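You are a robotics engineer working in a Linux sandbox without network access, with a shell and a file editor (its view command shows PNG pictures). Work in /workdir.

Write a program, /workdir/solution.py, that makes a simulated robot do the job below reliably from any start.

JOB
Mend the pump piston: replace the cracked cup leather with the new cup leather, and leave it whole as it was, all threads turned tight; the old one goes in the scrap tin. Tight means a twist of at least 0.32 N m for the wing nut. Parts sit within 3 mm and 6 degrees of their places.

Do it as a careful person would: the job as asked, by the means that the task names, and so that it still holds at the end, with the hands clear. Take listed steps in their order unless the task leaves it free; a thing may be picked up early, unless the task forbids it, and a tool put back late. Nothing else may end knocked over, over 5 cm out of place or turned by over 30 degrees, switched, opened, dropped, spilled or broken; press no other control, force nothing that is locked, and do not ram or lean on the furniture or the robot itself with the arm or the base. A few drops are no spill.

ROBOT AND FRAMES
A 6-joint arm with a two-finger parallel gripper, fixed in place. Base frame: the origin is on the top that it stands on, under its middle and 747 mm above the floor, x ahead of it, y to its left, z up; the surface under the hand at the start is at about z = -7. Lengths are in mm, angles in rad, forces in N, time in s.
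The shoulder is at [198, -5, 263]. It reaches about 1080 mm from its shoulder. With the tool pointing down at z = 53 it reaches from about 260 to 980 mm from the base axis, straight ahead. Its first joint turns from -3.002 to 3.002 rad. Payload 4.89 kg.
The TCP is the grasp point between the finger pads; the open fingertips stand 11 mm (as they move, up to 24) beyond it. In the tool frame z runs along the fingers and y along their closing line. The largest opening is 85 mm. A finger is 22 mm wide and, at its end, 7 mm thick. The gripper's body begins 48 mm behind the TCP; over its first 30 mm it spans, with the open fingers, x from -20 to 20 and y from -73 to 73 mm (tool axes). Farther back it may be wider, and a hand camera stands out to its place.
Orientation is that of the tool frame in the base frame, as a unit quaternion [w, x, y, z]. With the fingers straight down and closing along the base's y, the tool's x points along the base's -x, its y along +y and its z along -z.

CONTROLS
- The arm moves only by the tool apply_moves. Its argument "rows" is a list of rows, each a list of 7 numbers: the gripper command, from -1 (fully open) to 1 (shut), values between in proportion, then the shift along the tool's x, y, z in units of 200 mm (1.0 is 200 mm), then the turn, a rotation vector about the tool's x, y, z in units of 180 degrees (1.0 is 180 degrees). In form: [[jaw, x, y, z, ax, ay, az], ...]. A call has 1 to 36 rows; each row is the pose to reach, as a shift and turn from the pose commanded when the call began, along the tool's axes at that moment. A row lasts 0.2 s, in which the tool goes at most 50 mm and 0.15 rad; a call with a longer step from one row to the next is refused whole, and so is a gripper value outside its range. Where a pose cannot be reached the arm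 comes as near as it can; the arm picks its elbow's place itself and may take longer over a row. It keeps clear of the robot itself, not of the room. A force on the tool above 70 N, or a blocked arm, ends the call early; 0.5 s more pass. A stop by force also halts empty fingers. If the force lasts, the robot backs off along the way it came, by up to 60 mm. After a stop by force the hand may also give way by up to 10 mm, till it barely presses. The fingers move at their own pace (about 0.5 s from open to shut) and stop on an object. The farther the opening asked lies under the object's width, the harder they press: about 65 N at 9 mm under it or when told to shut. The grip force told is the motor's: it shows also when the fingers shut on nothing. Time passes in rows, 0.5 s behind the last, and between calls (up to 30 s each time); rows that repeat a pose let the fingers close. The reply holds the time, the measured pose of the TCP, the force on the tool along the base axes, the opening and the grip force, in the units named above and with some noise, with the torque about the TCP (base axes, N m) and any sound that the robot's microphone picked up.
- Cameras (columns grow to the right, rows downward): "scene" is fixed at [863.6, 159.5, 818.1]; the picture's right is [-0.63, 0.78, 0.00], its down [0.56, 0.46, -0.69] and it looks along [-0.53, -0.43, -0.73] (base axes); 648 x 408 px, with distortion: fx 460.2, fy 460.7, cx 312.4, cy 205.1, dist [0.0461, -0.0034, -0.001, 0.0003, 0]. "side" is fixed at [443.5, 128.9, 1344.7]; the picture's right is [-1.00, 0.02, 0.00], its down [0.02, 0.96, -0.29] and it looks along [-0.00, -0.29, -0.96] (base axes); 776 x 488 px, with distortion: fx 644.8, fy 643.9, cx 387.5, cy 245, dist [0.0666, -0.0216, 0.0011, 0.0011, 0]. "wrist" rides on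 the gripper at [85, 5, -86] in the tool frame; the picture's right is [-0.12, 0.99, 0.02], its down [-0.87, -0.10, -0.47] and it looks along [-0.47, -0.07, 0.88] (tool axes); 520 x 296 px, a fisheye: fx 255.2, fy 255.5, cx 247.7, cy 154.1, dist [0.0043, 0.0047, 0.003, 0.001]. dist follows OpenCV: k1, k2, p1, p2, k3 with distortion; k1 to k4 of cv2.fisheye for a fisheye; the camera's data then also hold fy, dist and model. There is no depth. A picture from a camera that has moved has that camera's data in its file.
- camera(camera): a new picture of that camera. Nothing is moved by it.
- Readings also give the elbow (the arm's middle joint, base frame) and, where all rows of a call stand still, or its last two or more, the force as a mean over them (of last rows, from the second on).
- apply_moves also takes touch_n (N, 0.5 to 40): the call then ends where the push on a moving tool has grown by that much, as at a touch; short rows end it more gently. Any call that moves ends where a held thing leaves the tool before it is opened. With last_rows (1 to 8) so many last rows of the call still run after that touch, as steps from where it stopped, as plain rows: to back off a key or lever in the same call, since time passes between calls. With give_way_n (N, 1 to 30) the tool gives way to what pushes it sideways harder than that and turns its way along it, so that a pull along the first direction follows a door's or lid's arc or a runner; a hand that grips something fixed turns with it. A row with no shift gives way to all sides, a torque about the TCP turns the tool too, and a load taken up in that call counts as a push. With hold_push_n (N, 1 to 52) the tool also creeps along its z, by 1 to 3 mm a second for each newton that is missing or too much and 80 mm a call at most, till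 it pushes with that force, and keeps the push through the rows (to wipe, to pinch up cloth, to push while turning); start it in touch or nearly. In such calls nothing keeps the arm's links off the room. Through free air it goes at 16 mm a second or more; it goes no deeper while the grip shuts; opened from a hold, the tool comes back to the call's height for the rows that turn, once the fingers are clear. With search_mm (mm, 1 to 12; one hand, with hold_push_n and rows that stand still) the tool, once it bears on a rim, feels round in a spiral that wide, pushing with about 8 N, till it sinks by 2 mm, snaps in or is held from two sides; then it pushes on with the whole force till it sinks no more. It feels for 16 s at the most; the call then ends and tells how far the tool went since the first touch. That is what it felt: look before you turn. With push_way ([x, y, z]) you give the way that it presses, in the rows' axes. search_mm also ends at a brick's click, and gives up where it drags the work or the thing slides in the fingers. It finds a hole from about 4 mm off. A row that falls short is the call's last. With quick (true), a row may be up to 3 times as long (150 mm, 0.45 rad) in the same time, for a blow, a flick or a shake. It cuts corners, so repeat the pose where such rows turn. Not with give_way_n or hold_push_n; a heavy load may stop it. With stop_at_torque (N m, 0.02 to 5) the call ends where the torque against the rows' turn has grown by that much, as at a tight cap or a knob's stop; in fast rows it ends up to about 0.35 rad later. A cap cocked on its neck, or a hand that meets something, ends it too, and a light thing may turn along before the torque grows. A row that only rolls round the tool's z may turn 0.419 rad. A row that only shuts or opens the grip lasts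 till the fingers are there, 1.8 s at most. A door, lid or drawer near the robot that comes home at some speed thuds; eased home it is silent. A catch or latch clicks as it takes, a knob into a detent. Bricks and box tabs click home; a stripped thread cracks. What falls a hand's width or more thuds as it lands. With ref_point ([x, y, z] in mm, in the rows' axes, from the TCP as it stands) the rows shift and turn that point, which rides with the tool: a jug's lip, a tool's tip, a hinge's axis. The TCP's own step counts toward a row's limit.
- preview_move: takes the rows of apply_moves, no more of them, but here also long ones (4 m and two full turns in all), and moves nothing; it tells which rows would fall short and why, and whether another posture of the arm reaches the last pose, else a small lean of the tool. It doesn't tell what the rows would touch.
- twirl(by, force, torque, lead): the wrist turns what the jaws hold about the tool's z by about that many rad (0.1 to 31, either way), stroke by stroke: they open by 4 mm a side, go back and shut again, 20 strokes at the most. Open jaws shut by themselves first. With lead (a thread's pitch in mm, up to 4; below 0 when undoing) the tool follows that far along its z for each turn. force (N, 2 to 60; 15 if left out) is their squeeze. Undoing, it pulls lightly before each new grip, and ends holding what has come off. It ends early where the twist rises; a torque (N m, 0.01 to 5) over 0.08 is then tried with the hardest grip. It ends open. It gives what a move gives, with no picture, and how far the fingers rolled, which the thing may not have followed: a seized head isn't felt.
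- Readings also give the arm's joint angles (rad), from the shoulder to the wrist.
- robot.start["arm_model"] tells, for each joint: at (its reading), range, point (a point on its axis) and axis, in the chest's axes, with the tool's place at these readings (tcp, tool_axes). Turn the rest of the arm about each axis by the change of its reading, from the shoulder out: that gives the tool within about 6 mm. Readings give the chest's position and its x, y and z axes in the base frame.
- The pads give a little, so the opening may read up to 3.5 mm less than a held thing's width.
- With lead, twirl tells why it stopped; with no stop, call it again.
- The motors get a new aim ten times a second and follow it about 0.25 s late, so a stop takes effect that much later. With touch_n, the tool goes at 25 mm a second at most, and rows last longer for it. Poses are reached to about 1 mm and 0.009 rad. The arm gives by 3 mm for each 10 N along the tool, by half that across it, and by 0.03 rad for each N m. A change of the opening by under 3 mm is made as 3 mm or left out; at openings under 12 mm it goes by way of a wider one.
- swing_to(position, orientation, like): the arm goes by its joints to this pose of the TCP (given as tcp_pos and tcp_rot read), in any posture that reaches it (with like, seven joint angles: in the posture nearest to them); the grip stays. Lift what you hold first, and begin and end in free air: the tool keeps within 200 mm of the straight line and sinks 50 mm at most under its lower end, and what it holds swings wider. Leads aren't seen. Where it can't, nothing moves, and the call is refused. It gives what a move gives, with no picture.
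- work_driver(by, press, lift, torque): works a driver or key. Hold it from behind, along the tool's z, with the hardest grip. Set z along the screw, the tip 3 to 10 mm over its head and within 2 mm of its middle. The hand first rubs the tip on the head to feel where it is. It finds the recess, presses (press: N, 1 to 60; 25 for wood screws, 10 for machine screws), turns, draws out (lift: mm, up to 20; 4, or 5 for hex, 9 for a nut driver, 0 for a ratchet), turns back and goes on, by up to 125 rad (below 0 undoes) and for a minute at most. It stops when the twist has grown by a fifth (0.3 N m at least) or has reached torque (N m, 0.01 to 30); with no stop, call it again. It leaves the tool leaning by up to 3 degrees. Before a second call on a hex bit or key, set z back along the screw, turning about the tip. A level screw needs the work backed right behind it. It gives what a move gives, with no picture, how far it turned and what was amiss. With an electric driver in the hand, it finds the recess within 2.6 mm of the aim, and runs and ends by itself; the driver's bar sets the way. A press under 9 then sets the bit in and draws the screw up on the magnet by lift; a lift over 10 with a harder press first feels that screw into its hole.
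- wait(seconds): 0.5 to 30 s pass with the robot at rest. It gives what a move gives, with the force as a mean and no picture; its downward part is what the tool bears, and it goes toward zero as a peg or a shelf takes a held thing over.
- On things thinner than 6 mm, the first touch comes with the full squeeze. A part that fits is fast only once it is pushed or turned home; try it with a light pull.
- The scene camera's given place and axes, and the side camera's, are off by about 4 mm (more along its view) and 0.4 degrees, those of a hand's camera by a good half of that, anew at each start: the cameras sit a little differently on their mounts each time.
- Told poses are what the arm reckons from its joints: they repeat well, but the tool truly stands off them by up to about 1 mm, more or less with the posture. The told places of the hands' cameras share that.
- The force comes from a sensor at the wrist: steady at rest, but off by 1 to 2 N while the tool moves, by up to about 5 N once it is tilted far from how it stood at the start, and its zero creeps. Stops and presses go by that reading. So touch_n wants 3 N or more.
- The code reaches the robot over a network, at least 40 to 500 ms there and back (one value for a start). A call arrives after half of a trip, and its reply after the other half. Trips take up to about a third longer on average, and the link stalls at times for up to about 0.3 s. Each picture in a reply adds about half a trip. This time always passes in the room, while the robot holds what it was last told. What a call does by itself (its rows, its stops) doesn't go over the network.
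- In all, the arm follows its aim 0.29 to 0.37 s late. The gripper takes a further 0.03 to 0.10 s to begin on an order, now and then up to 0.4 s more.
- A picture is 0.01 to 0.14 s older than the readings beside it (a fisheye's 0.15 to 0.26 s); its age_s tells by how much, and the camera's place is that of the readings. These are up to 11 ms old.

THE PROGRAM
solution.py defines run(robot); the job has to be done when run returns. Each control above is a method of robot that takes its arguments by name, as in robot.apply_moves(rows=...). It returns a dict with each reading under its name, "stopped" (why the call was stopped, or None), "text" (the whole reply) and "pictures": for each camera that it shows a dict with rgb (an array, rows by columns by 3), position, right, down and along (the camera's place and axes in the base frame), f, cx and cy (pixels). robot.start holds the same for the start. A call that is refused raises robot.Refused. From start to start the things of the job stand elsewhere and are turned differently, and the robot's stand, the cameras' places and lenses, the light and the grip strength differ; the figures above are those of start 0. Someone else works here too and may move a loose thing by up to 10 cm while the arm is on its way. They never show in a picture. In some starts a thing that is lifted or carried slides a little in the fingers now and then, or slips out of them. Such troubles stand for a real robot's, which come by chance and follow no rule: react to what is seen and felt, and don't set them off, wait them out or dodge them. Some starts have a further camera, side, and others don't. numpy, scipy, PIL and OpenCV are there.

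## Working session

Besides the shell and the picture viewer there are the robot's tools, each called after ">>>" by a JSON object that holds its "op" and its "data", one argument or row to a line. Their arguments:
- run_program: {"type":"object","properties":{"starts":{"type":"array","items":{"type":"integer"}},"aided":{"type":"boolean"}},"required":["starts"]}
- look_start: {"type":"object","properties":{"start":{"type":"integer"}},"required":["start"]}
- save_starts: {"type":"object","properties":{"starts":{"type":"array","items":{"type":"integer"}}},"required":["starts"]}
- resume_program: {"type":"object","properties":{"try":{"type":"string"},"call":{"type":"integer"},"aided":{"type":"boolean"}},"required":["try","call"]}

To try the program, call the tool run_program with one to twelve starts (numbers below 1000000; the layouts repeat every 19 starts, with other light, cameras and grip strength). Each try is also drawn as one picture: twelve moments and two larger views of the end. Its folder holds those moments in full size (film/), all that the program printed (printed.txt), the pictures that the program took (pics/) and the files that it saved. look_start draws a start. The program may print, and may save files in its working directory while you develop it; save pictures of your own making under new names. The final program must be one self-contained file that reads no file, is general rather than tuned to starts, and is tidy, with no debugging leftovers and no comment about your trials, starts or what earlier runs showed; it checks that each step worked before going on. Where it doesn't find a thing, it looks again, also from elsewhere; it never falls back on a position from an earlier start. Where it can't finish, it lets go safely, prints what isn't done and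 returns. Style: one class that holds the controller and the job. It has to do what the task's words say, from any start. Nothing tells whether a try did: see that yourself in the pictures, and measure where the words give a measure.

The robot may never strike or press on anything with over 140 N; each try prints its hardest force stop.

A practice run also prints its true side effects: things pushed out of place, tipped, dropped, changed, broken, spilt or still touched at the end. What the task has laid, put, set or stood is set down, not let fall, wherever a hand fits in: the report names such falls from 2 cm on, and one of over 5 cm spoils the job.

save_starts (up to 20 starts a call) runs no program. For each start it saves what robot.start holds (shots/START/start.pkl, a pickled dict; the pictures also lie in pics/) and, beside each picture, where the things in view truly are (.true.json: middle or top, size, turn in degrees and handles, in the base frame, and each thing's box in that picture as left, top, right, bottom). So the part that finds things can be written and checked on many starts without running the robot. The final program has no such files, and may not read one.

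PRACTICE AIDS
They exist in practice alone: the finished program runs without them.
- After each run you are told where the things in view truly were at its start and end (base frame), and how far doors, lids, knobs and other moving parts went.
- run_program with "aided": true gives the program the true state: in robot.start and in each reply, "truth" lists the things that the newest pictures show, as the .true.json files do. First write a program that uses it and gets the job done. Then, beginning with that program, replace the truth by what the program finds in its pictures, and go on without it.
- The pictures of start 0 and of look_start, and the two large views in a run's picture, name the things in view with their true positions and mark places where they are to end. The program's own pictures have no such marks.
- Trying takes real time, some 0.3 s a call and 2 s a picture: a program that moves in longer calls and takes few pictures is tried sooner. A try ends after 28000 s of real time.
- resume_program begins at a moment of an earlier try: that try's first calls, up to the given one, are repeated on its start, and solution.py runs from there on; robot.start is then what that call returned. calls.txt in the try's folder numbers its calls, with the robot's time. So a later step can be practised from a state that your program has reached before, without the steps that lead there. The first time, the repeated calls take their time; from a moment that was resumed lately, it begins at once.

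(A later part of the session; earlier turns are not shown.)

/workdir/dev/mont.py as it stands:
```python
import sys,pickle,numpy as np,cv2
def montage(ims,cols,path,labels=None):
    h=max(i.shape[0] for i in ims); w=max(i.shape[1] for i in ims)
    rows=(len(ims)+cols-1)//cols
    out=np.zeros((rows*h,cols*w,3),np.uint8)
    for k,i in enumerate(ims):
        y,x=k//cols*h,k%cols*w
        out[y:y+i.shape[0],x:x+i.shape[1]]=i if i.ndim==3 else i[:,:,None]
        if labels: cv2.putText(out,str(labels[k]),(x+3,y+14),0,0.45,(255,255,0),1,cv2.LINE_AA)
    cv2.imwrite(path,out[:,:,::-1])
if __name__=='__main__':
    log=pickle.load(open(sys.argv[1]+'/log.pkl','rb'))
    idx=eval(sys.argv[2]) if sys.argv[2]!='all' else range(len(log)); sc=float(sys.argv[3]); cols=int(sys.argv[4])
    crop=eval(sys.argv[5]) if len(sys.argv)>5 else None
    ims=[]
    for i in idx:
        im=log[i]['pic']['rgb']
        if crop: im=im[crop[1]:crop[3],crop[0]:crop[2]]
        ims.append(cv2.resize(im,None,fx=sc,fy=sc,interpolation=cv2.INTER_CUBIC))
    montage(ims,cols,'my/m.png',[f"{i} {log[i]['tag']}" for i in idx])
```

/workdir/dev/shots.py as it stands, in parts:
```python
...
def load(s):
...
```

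View /workdir/my/m.png

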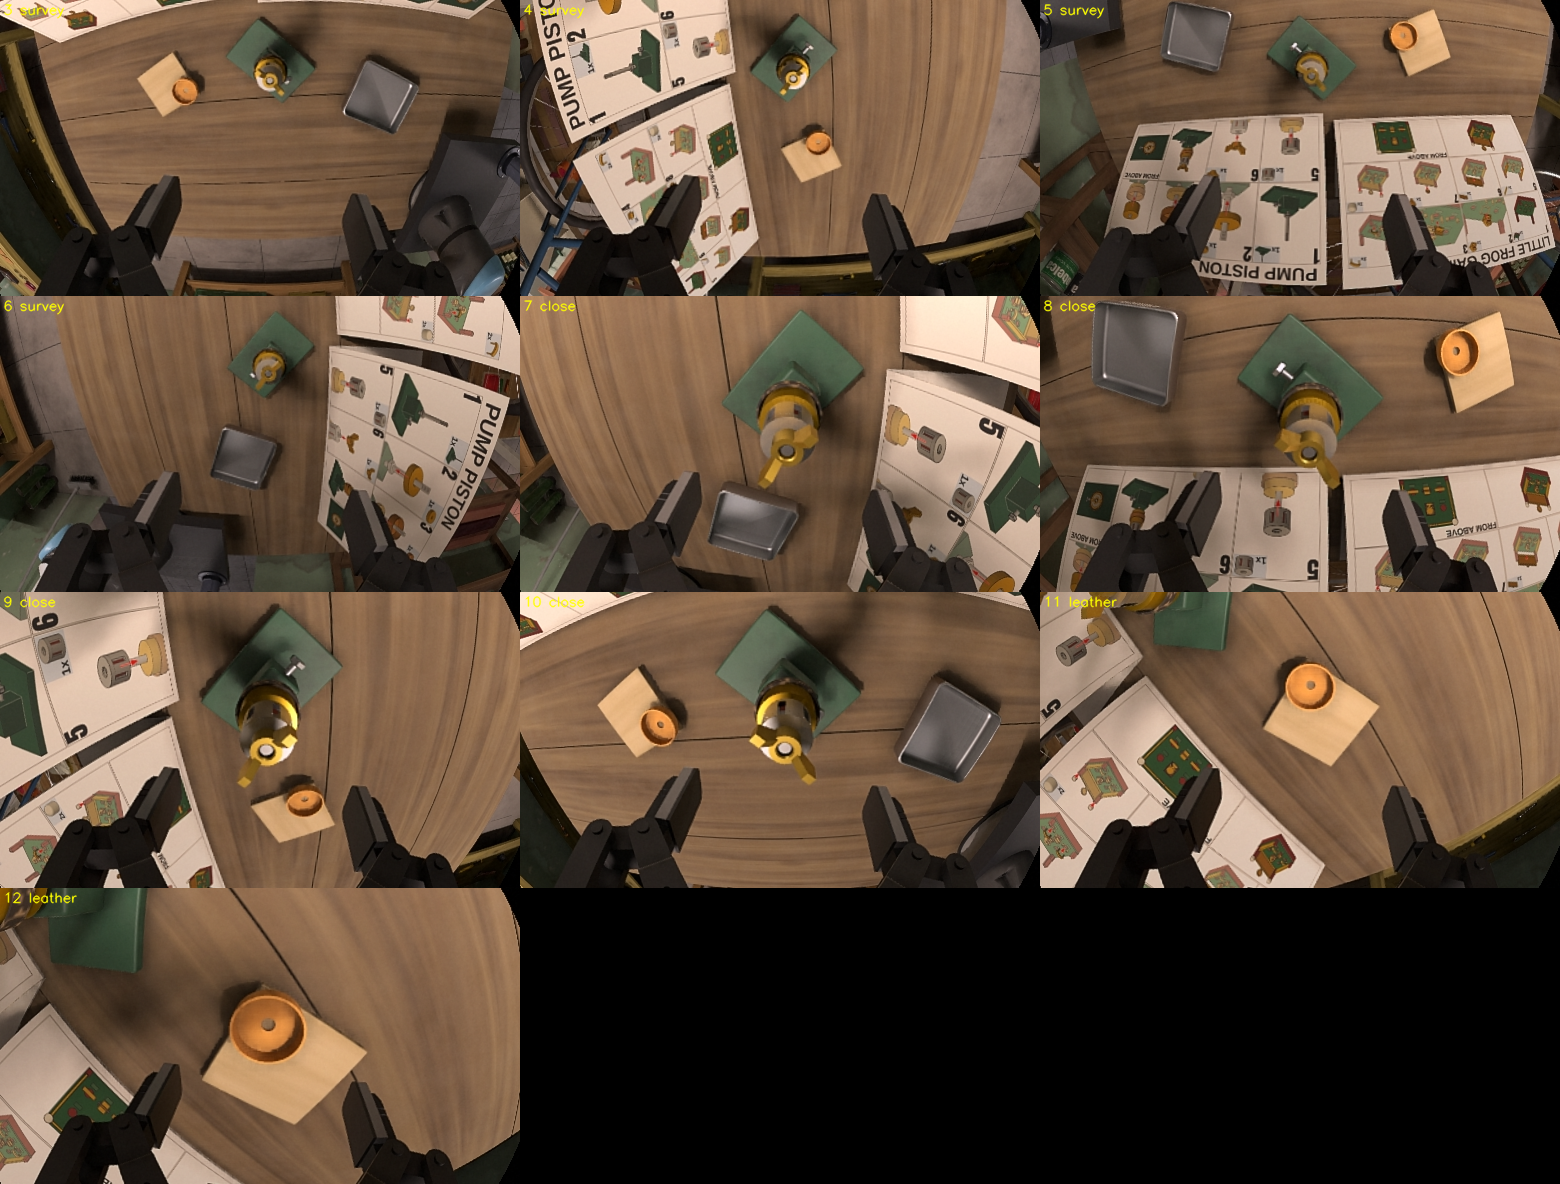

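```bash
cd /workdir && cat > dev/data.py <<'E'
import pickle,glob,numpy as np,cv2,sys
sys.path.insert(0,'/workdir/dev')
from mont import montage
def logs():
    out={}
    for d in sorted(glob.glob('/workdir/runs/01[67]_start*')):
        out[int(d.split('start')[1])]=pickle.load(open(d+'/log.pkl','rb'))
    return out
E
python3 - <<'E'
import sys; sys.path.insert(0,'dev')
from data import *
L=logs()
montage([l[4]['pic']['rgb'][:, 60:460] for s,l in L.items()],4,'my/m.png',list(L))
montage([cv2.resize(l[8]['pic']['rgb'][60:220, 170:350],None,fx=1.8,fy=1.8,interpolation=cv2.INTER_CUBIC) for s,l in L.items()],5,'my/m1.png',list(L))
E
```

```text
(no output)
```

View /workdir/my/m.png

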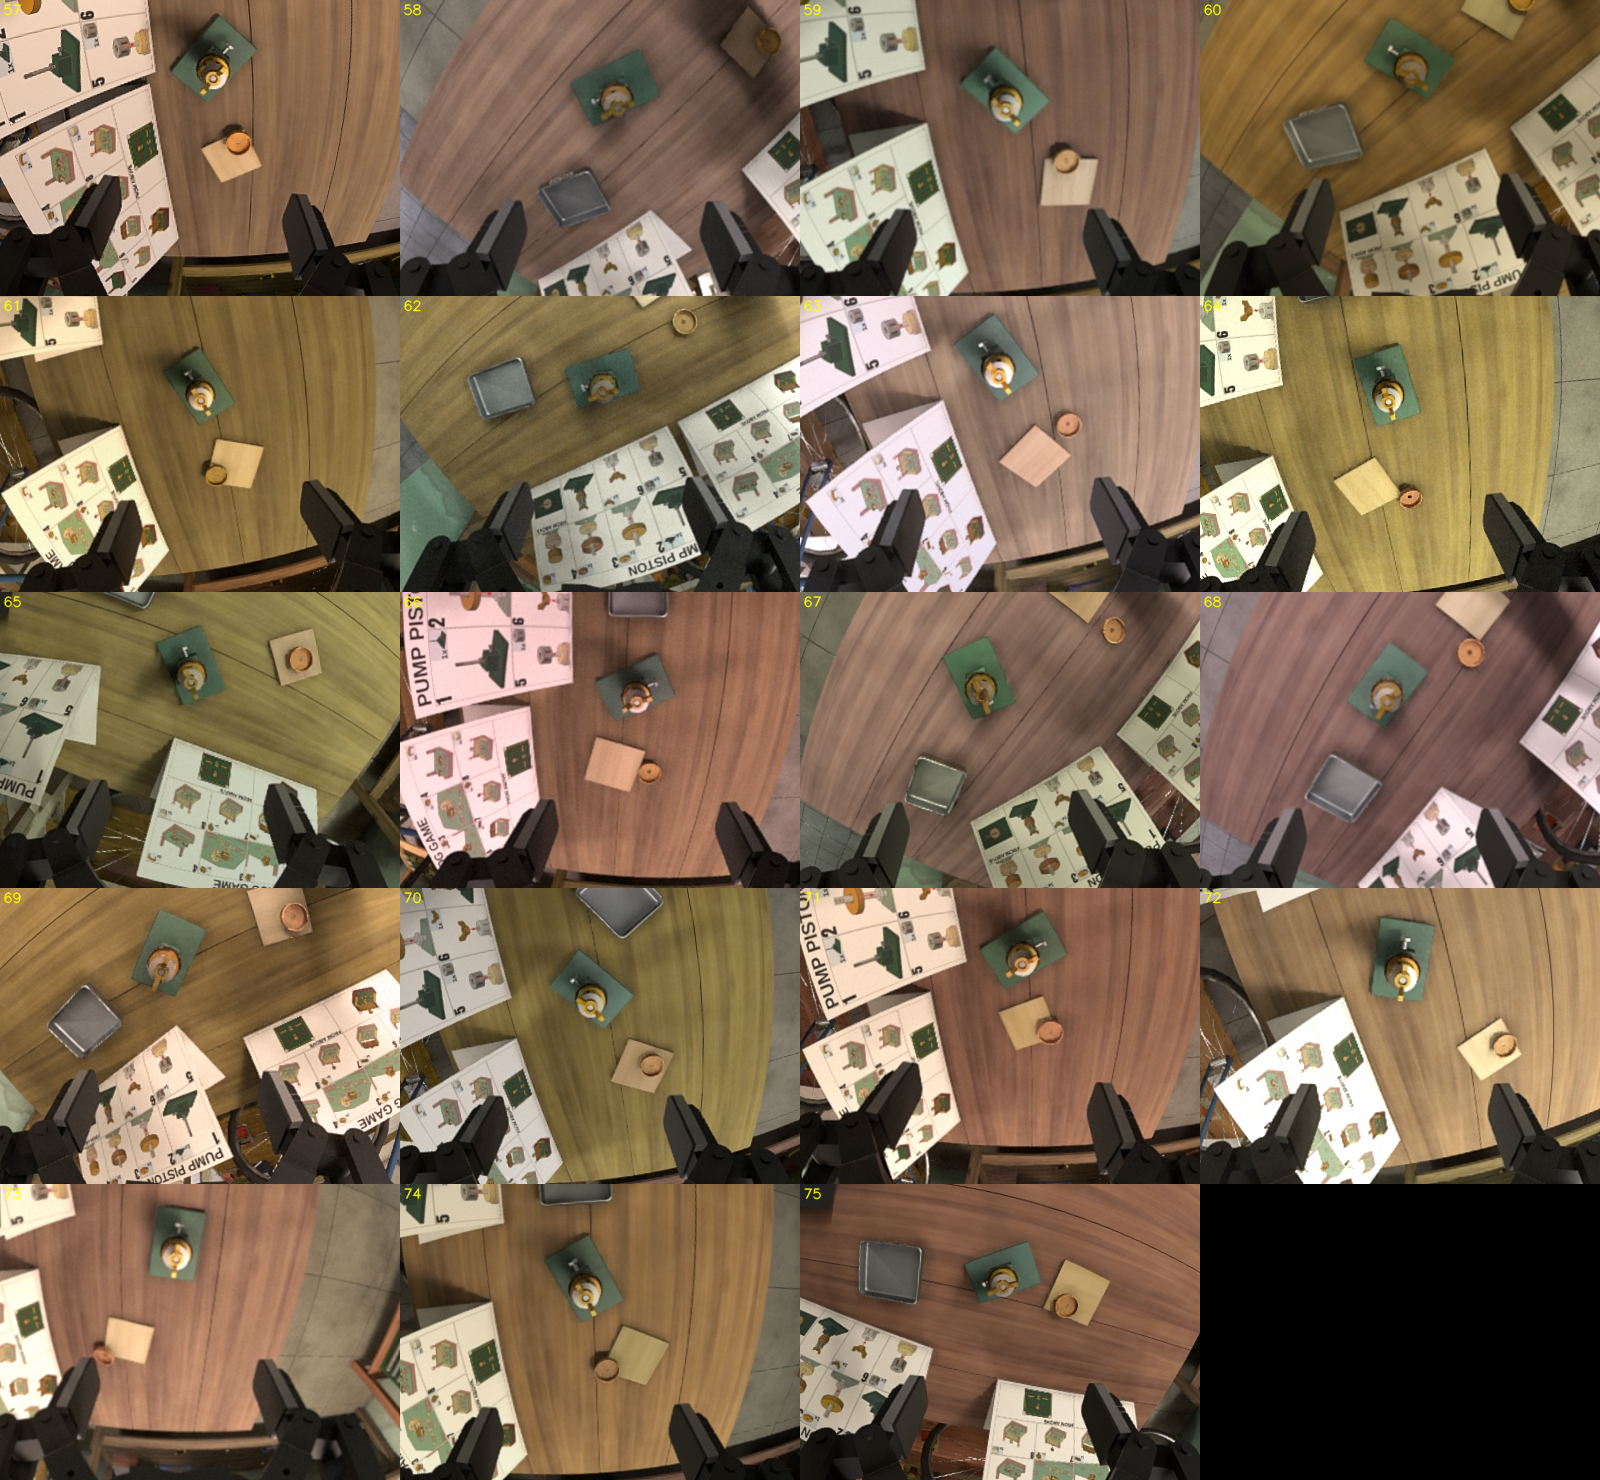

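View /workdir/my/m1.png

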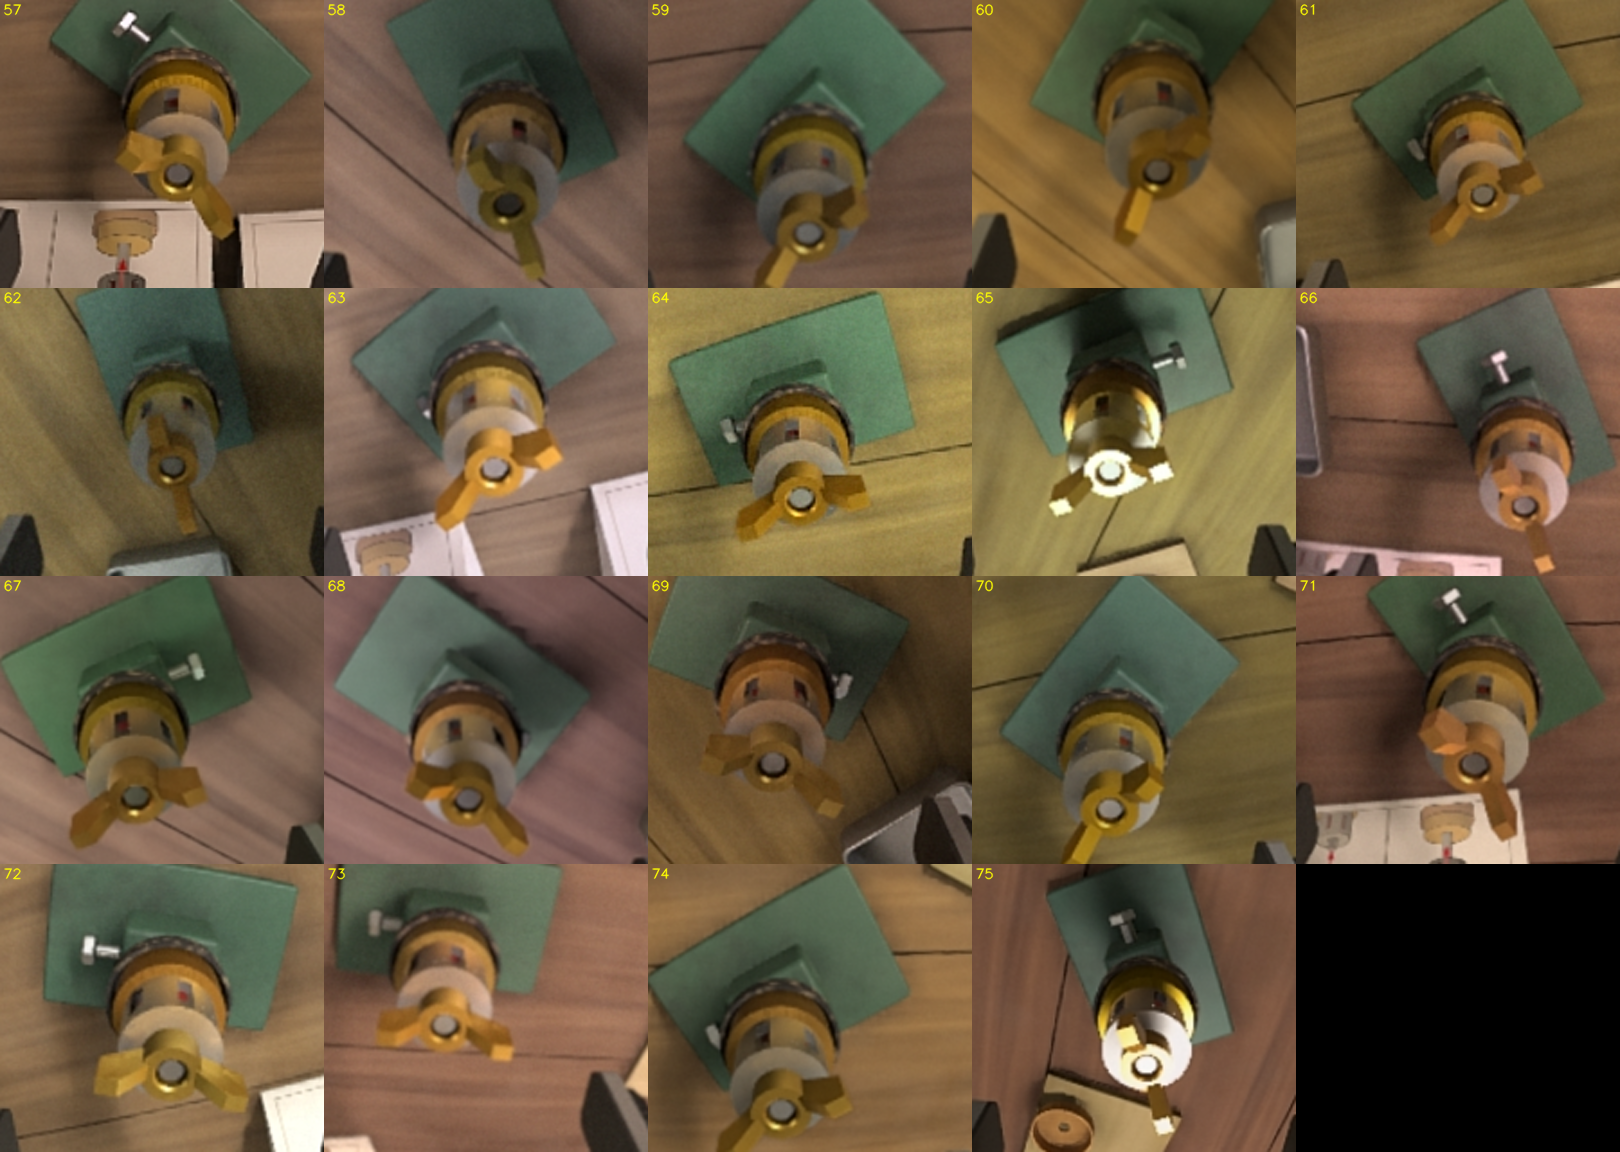

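```bash
cd /workdir && python3 dev/mont.py runs/005_start0 all 0.9 5 "(90,0,430,296)" && cp my/m.png my/m1.png && python3 dev/mont.py runs/006_start0 all 0.9 5 "(90,0,430,296)"
```

```text
(no output)
```

View /workdir/my/m1.png

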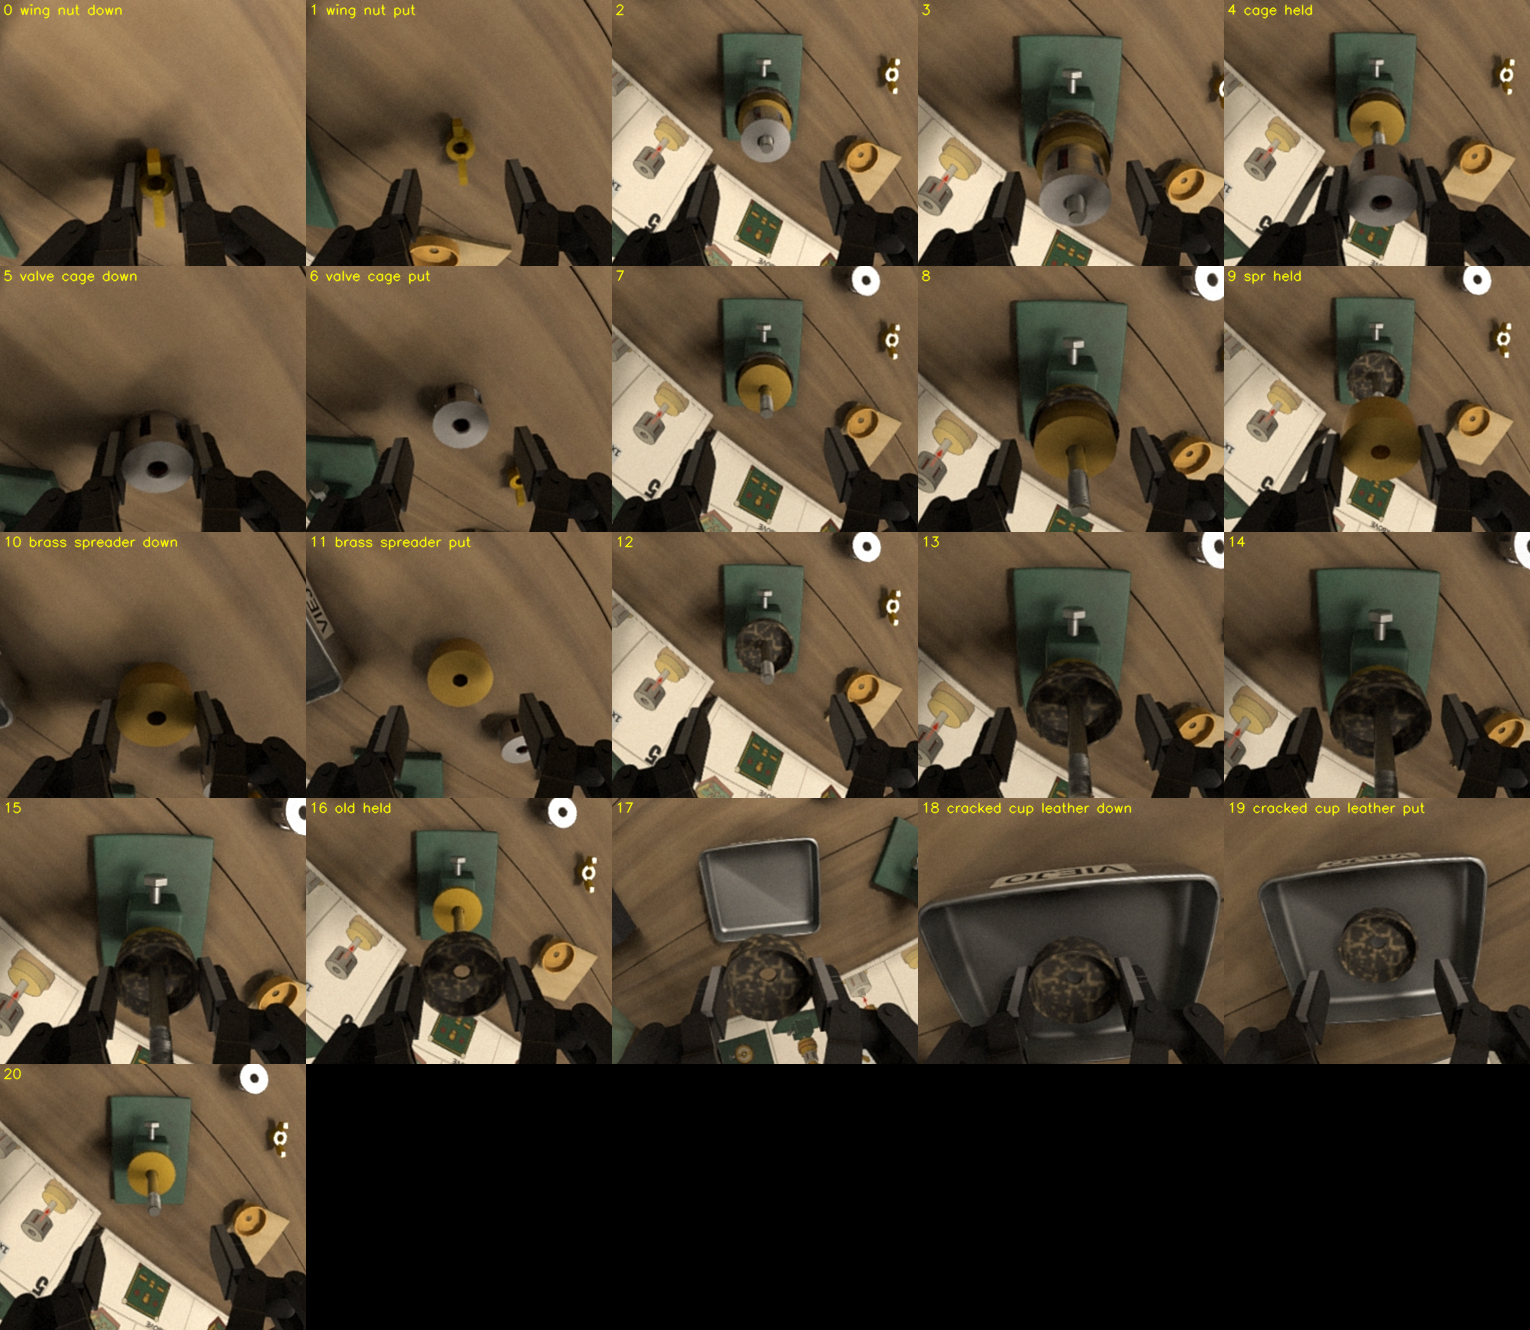

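View /workdir/my/m.png

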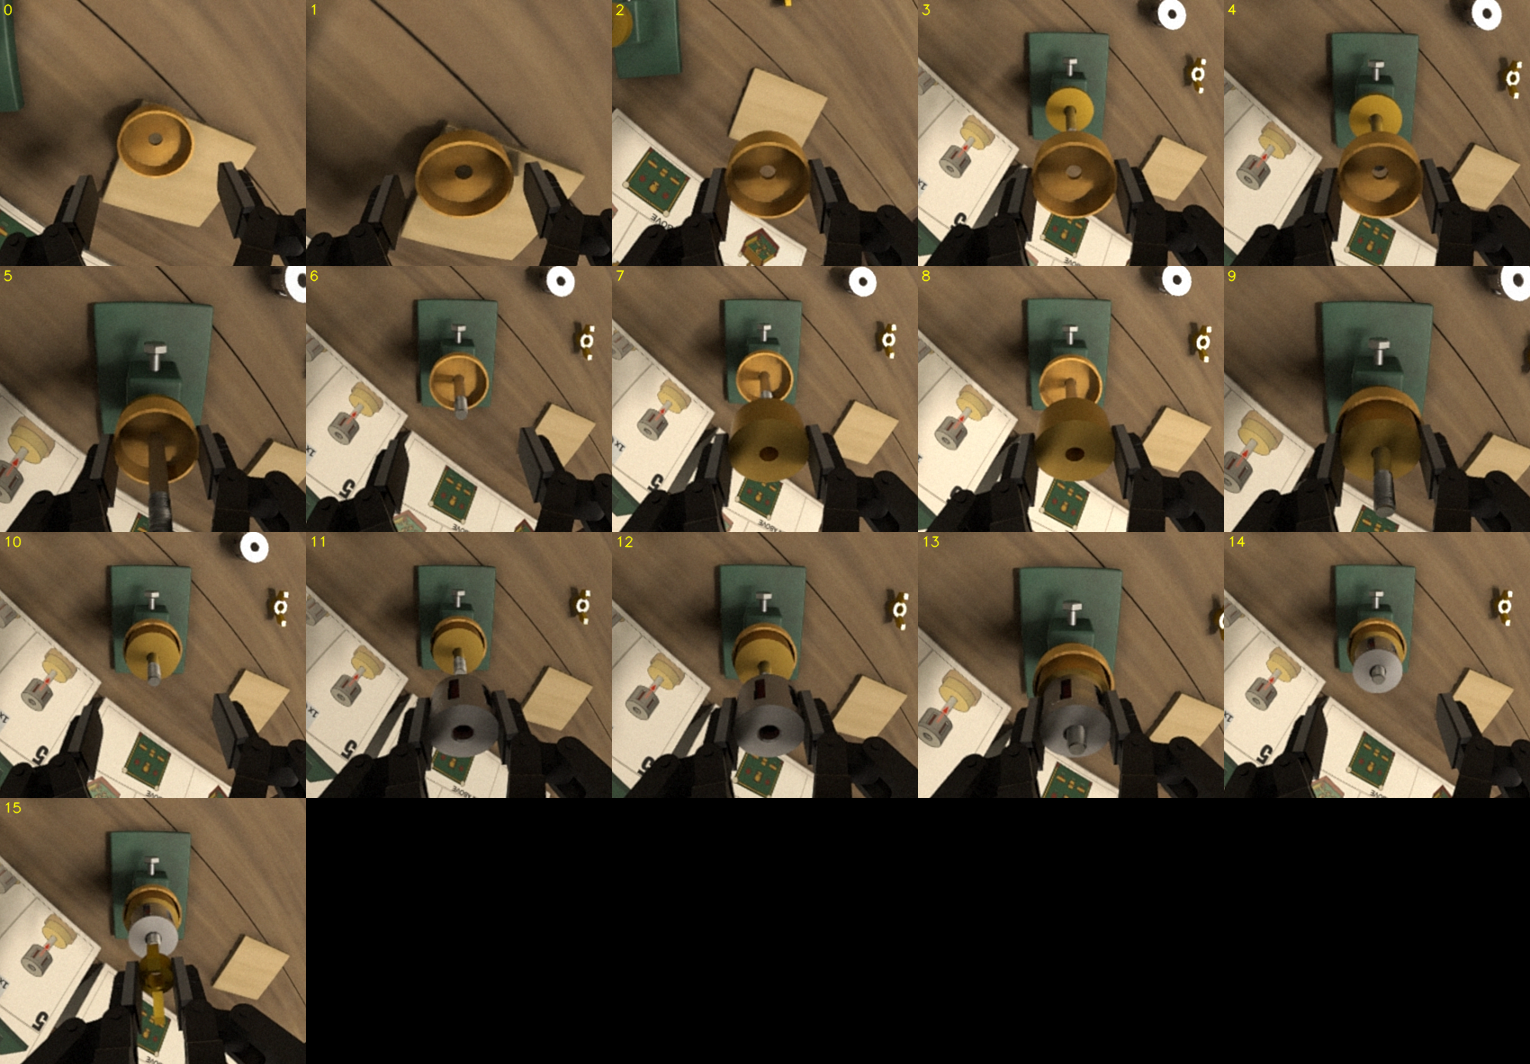

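```bash
cd /workdir && python3 - <<'E'
import sys; sys.path.insert(0,'dev')
from data import *
L=logs()
print(L[57][-1]['truth']['wing nut'])
print({k:(v if k!='rgb' else v.shape) for k,v in L[57][5]['pic'].items()})
for s,l in L.items():
    t=l[-1]['truth']
    f=lambda n: t[n]['size'] if n in t else None
    print(s,*[np.int_(f(n)) if f(n) else None for n in ('piston jig','cup leather','cracked cup leather','brass spreader','valve cage','wing nut','scrap tin')], np.int_(t['piston jig']['foot_top_z']),np.int_(t['wing nut']['foot_top_z']), l[5]['pic']['rgb'].shape[:2], round(l[5]['pic']['f']), l[5]['pic'].get('model'))
E
```

```text
{'name': 'wing nut', 'centre': [516.0, -309.0, 149.0], 'size': [46.0, 19.0, 25.0], 'yaw': 141.0, 'tilt': 0, 'foot_top_z': [136.0, 162.0]}
{'position': array([ 517.7, -231.3,  481.8]), 'right': array([ 0.9959,  0.0029, -0.0901]), 'down': array([ 0.0466, -0.8725,  0.4865]), 'along': array([-0.0772, -0.4886, -0.8691]), 'f': 254.4, 'cx': 249.6, 'cy': 145.9, 'fy': 254.7, 'dist': array([-0.0091,  0.0182,  0.    ,  0.0001]), 'model': 'fisheye', 'age_s': 0.232, 'rgb': (296, 520, 3)}
57 [145  97 154] [54 54 15] [54 54 15] [45 45 25] [37 37 29] [46 19 25] [137 121  29] [ -7 147] [136 162] (296, 520) 254 fisheye
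58 [145  97 153] [54 54 15] [54 54 15] [45 45 25] [37 37 29] [46 19 25] [131 114  29] [ -9 145] [134 159] (296, 520) 262 fisheye
59 [146  98 155] [55 55 16] [55 55 16] [46 46 25] [37 37 29] [47 20 25] [141 113  32] [ -3 153] [142 167] (296, 520) 255 fisheye
60 [148  98 157] [55 55 16] [55 55 16] [46 46 26] [37 37 30] [47 20 26] [150 127  32] [ -1 155] [144 170] (296, 520) 249 fisheye
61 [140  93 148] [52 52 15] [52 52 15] [44 44 24] [35 35 28] [45 19 24] [134 128  30] [ -8 140] [130 154] (296, 520) 231 fisheye
62 [144  96 153] [54 54 15] [54 54 15] [45 45 25] [36 36 29] [46 19 25] [144 111  28] [ -7 146] [135 160] (296, 520) 225 fisheye
63 [145  97 154] [54 54 15] [54 54 15] [45 45 25] [37 37 29] [46 19 25] None [ -5 148] [138 163] (296, 520) 254 fisheye
64 [139  93 147] [52 52 15] [52 52 15] [44 44 24] [35 35 28] [44 19 24] [131 117  32] [ -4 143] [133 157] (296, 520) 252 fisheye
65 [142  95 151] [53 53 15] [53 53 15] [45 45 25] [36 36 28] [46 19 25] [134 126  30] [ -8 143] [132 157] (296, 520) 242 fisheye
66 [140  93 148] [52 52 15] [52 52 15] [44 44 24] [35 35 28] [45 19 24] [137 113  28] [ -6 142] [131 156] (296, 520) 238 fisheye
67 [146  98 155] [55 55 16] [55 55 16] [46 46 25] [37 37 29] [47 20 25] [140 116  32] [ -3 153] [142 167] (296, 520) 237 fisheye
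68 [143  95 151] [53 53 15] [53 53 15] [45 45 25] [36 36 29] [46 19 25] [136 130  31] [ -8 143] [132 157] (296, 520) 252 fisheye
69 [149  99 158] [56 56 16] [56 56 16] [47 47 26] [38 38 30] [48 20 26] [151 118  31] [ -1 157] [146 172] (296, 520) 246 fisheye
70 [147  98 155] [55 55 16] [55 55 16] [46 46 25] [37 37 29] [47 20 25] [132 118  32] [ -1 154] [143 169] (296, 520) 237 fisheye
71 [146  98 155] [55 55 16] [55 55 16] [46 46 25] [37 37 29] [47 20 25] [148 117  31] [ -1 154] [143 169] (296, 520) 236 fisheye
72 [147  98 156] [55 55 16] [55 55 16] [46 46 26] [37 37 29] [47 20 26] [146 127  28] [ -3 153] [142 167] (296, 520) 266 fisheye
73 [148  98 157] [55 55 16] [55 55 16] [46 46 26] [37 37 30] [47 20 26] [136 113  32] [ -8 149] [138 164] (296, 520) 234 fisheye
74 [146  97 155] [55 55 16] [55 55 16] [46 46 25] [37 37 29] [47 19 25] [137 129  29] [ -5 150] [139 165] (296, 520) 250 fisheye
75 [141  94 150] [53 53 15] [53 53 15] [44 44 24] [36 36 28] [45 19 24] [150 126  29] [ -2 148] [137 162] (296, 520) 225 fisheye
```

```bash
cd /workdir && python3 - <<'E'
import pickle,numpy as np
for r in ('002','004'):
    l=pickle.load(open(f'runs/{r}_start0/log.pkl','rb'))
    print(r,[(i,e['tag'],e['cam'],int(e['tcp'][2])) for i,e in enumerate(l)])
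E
python3 dev/mont.py runs/002_start0 all 1.3 5 "(140,50,380,296)"
```

```text
002 [(0, '', 'wrist', 330), (1, '', 'wrist', 230), (2, '', 'wrist', 184), (3, '', 'wrist', 260), (4, '', 'wrist', 160), (5, '', 'wrist', 110), (6, '', 'scene', 110), (7, '', 'wrist', 259), (8, '', 'wrist', 259), (9, '', 'wrist', 259), (10, '', 'wrist', 219), (11, '', 'wrist', 219), (12, '', 'wrist', 219), (13, '', 'wrist', 120), (14, '', 'wrist', 50), (15, '', 'scene', 50)]
004 [(0, '', 'wrist', 163), (1, '', 'wrist', 165), (2, '', 'wrist', 168), (3, '', 'wrist', 170), (4, '', 'wrist', 172), (5, '', 'wrist', 177), (6, '', 'wrist', 207)]
```

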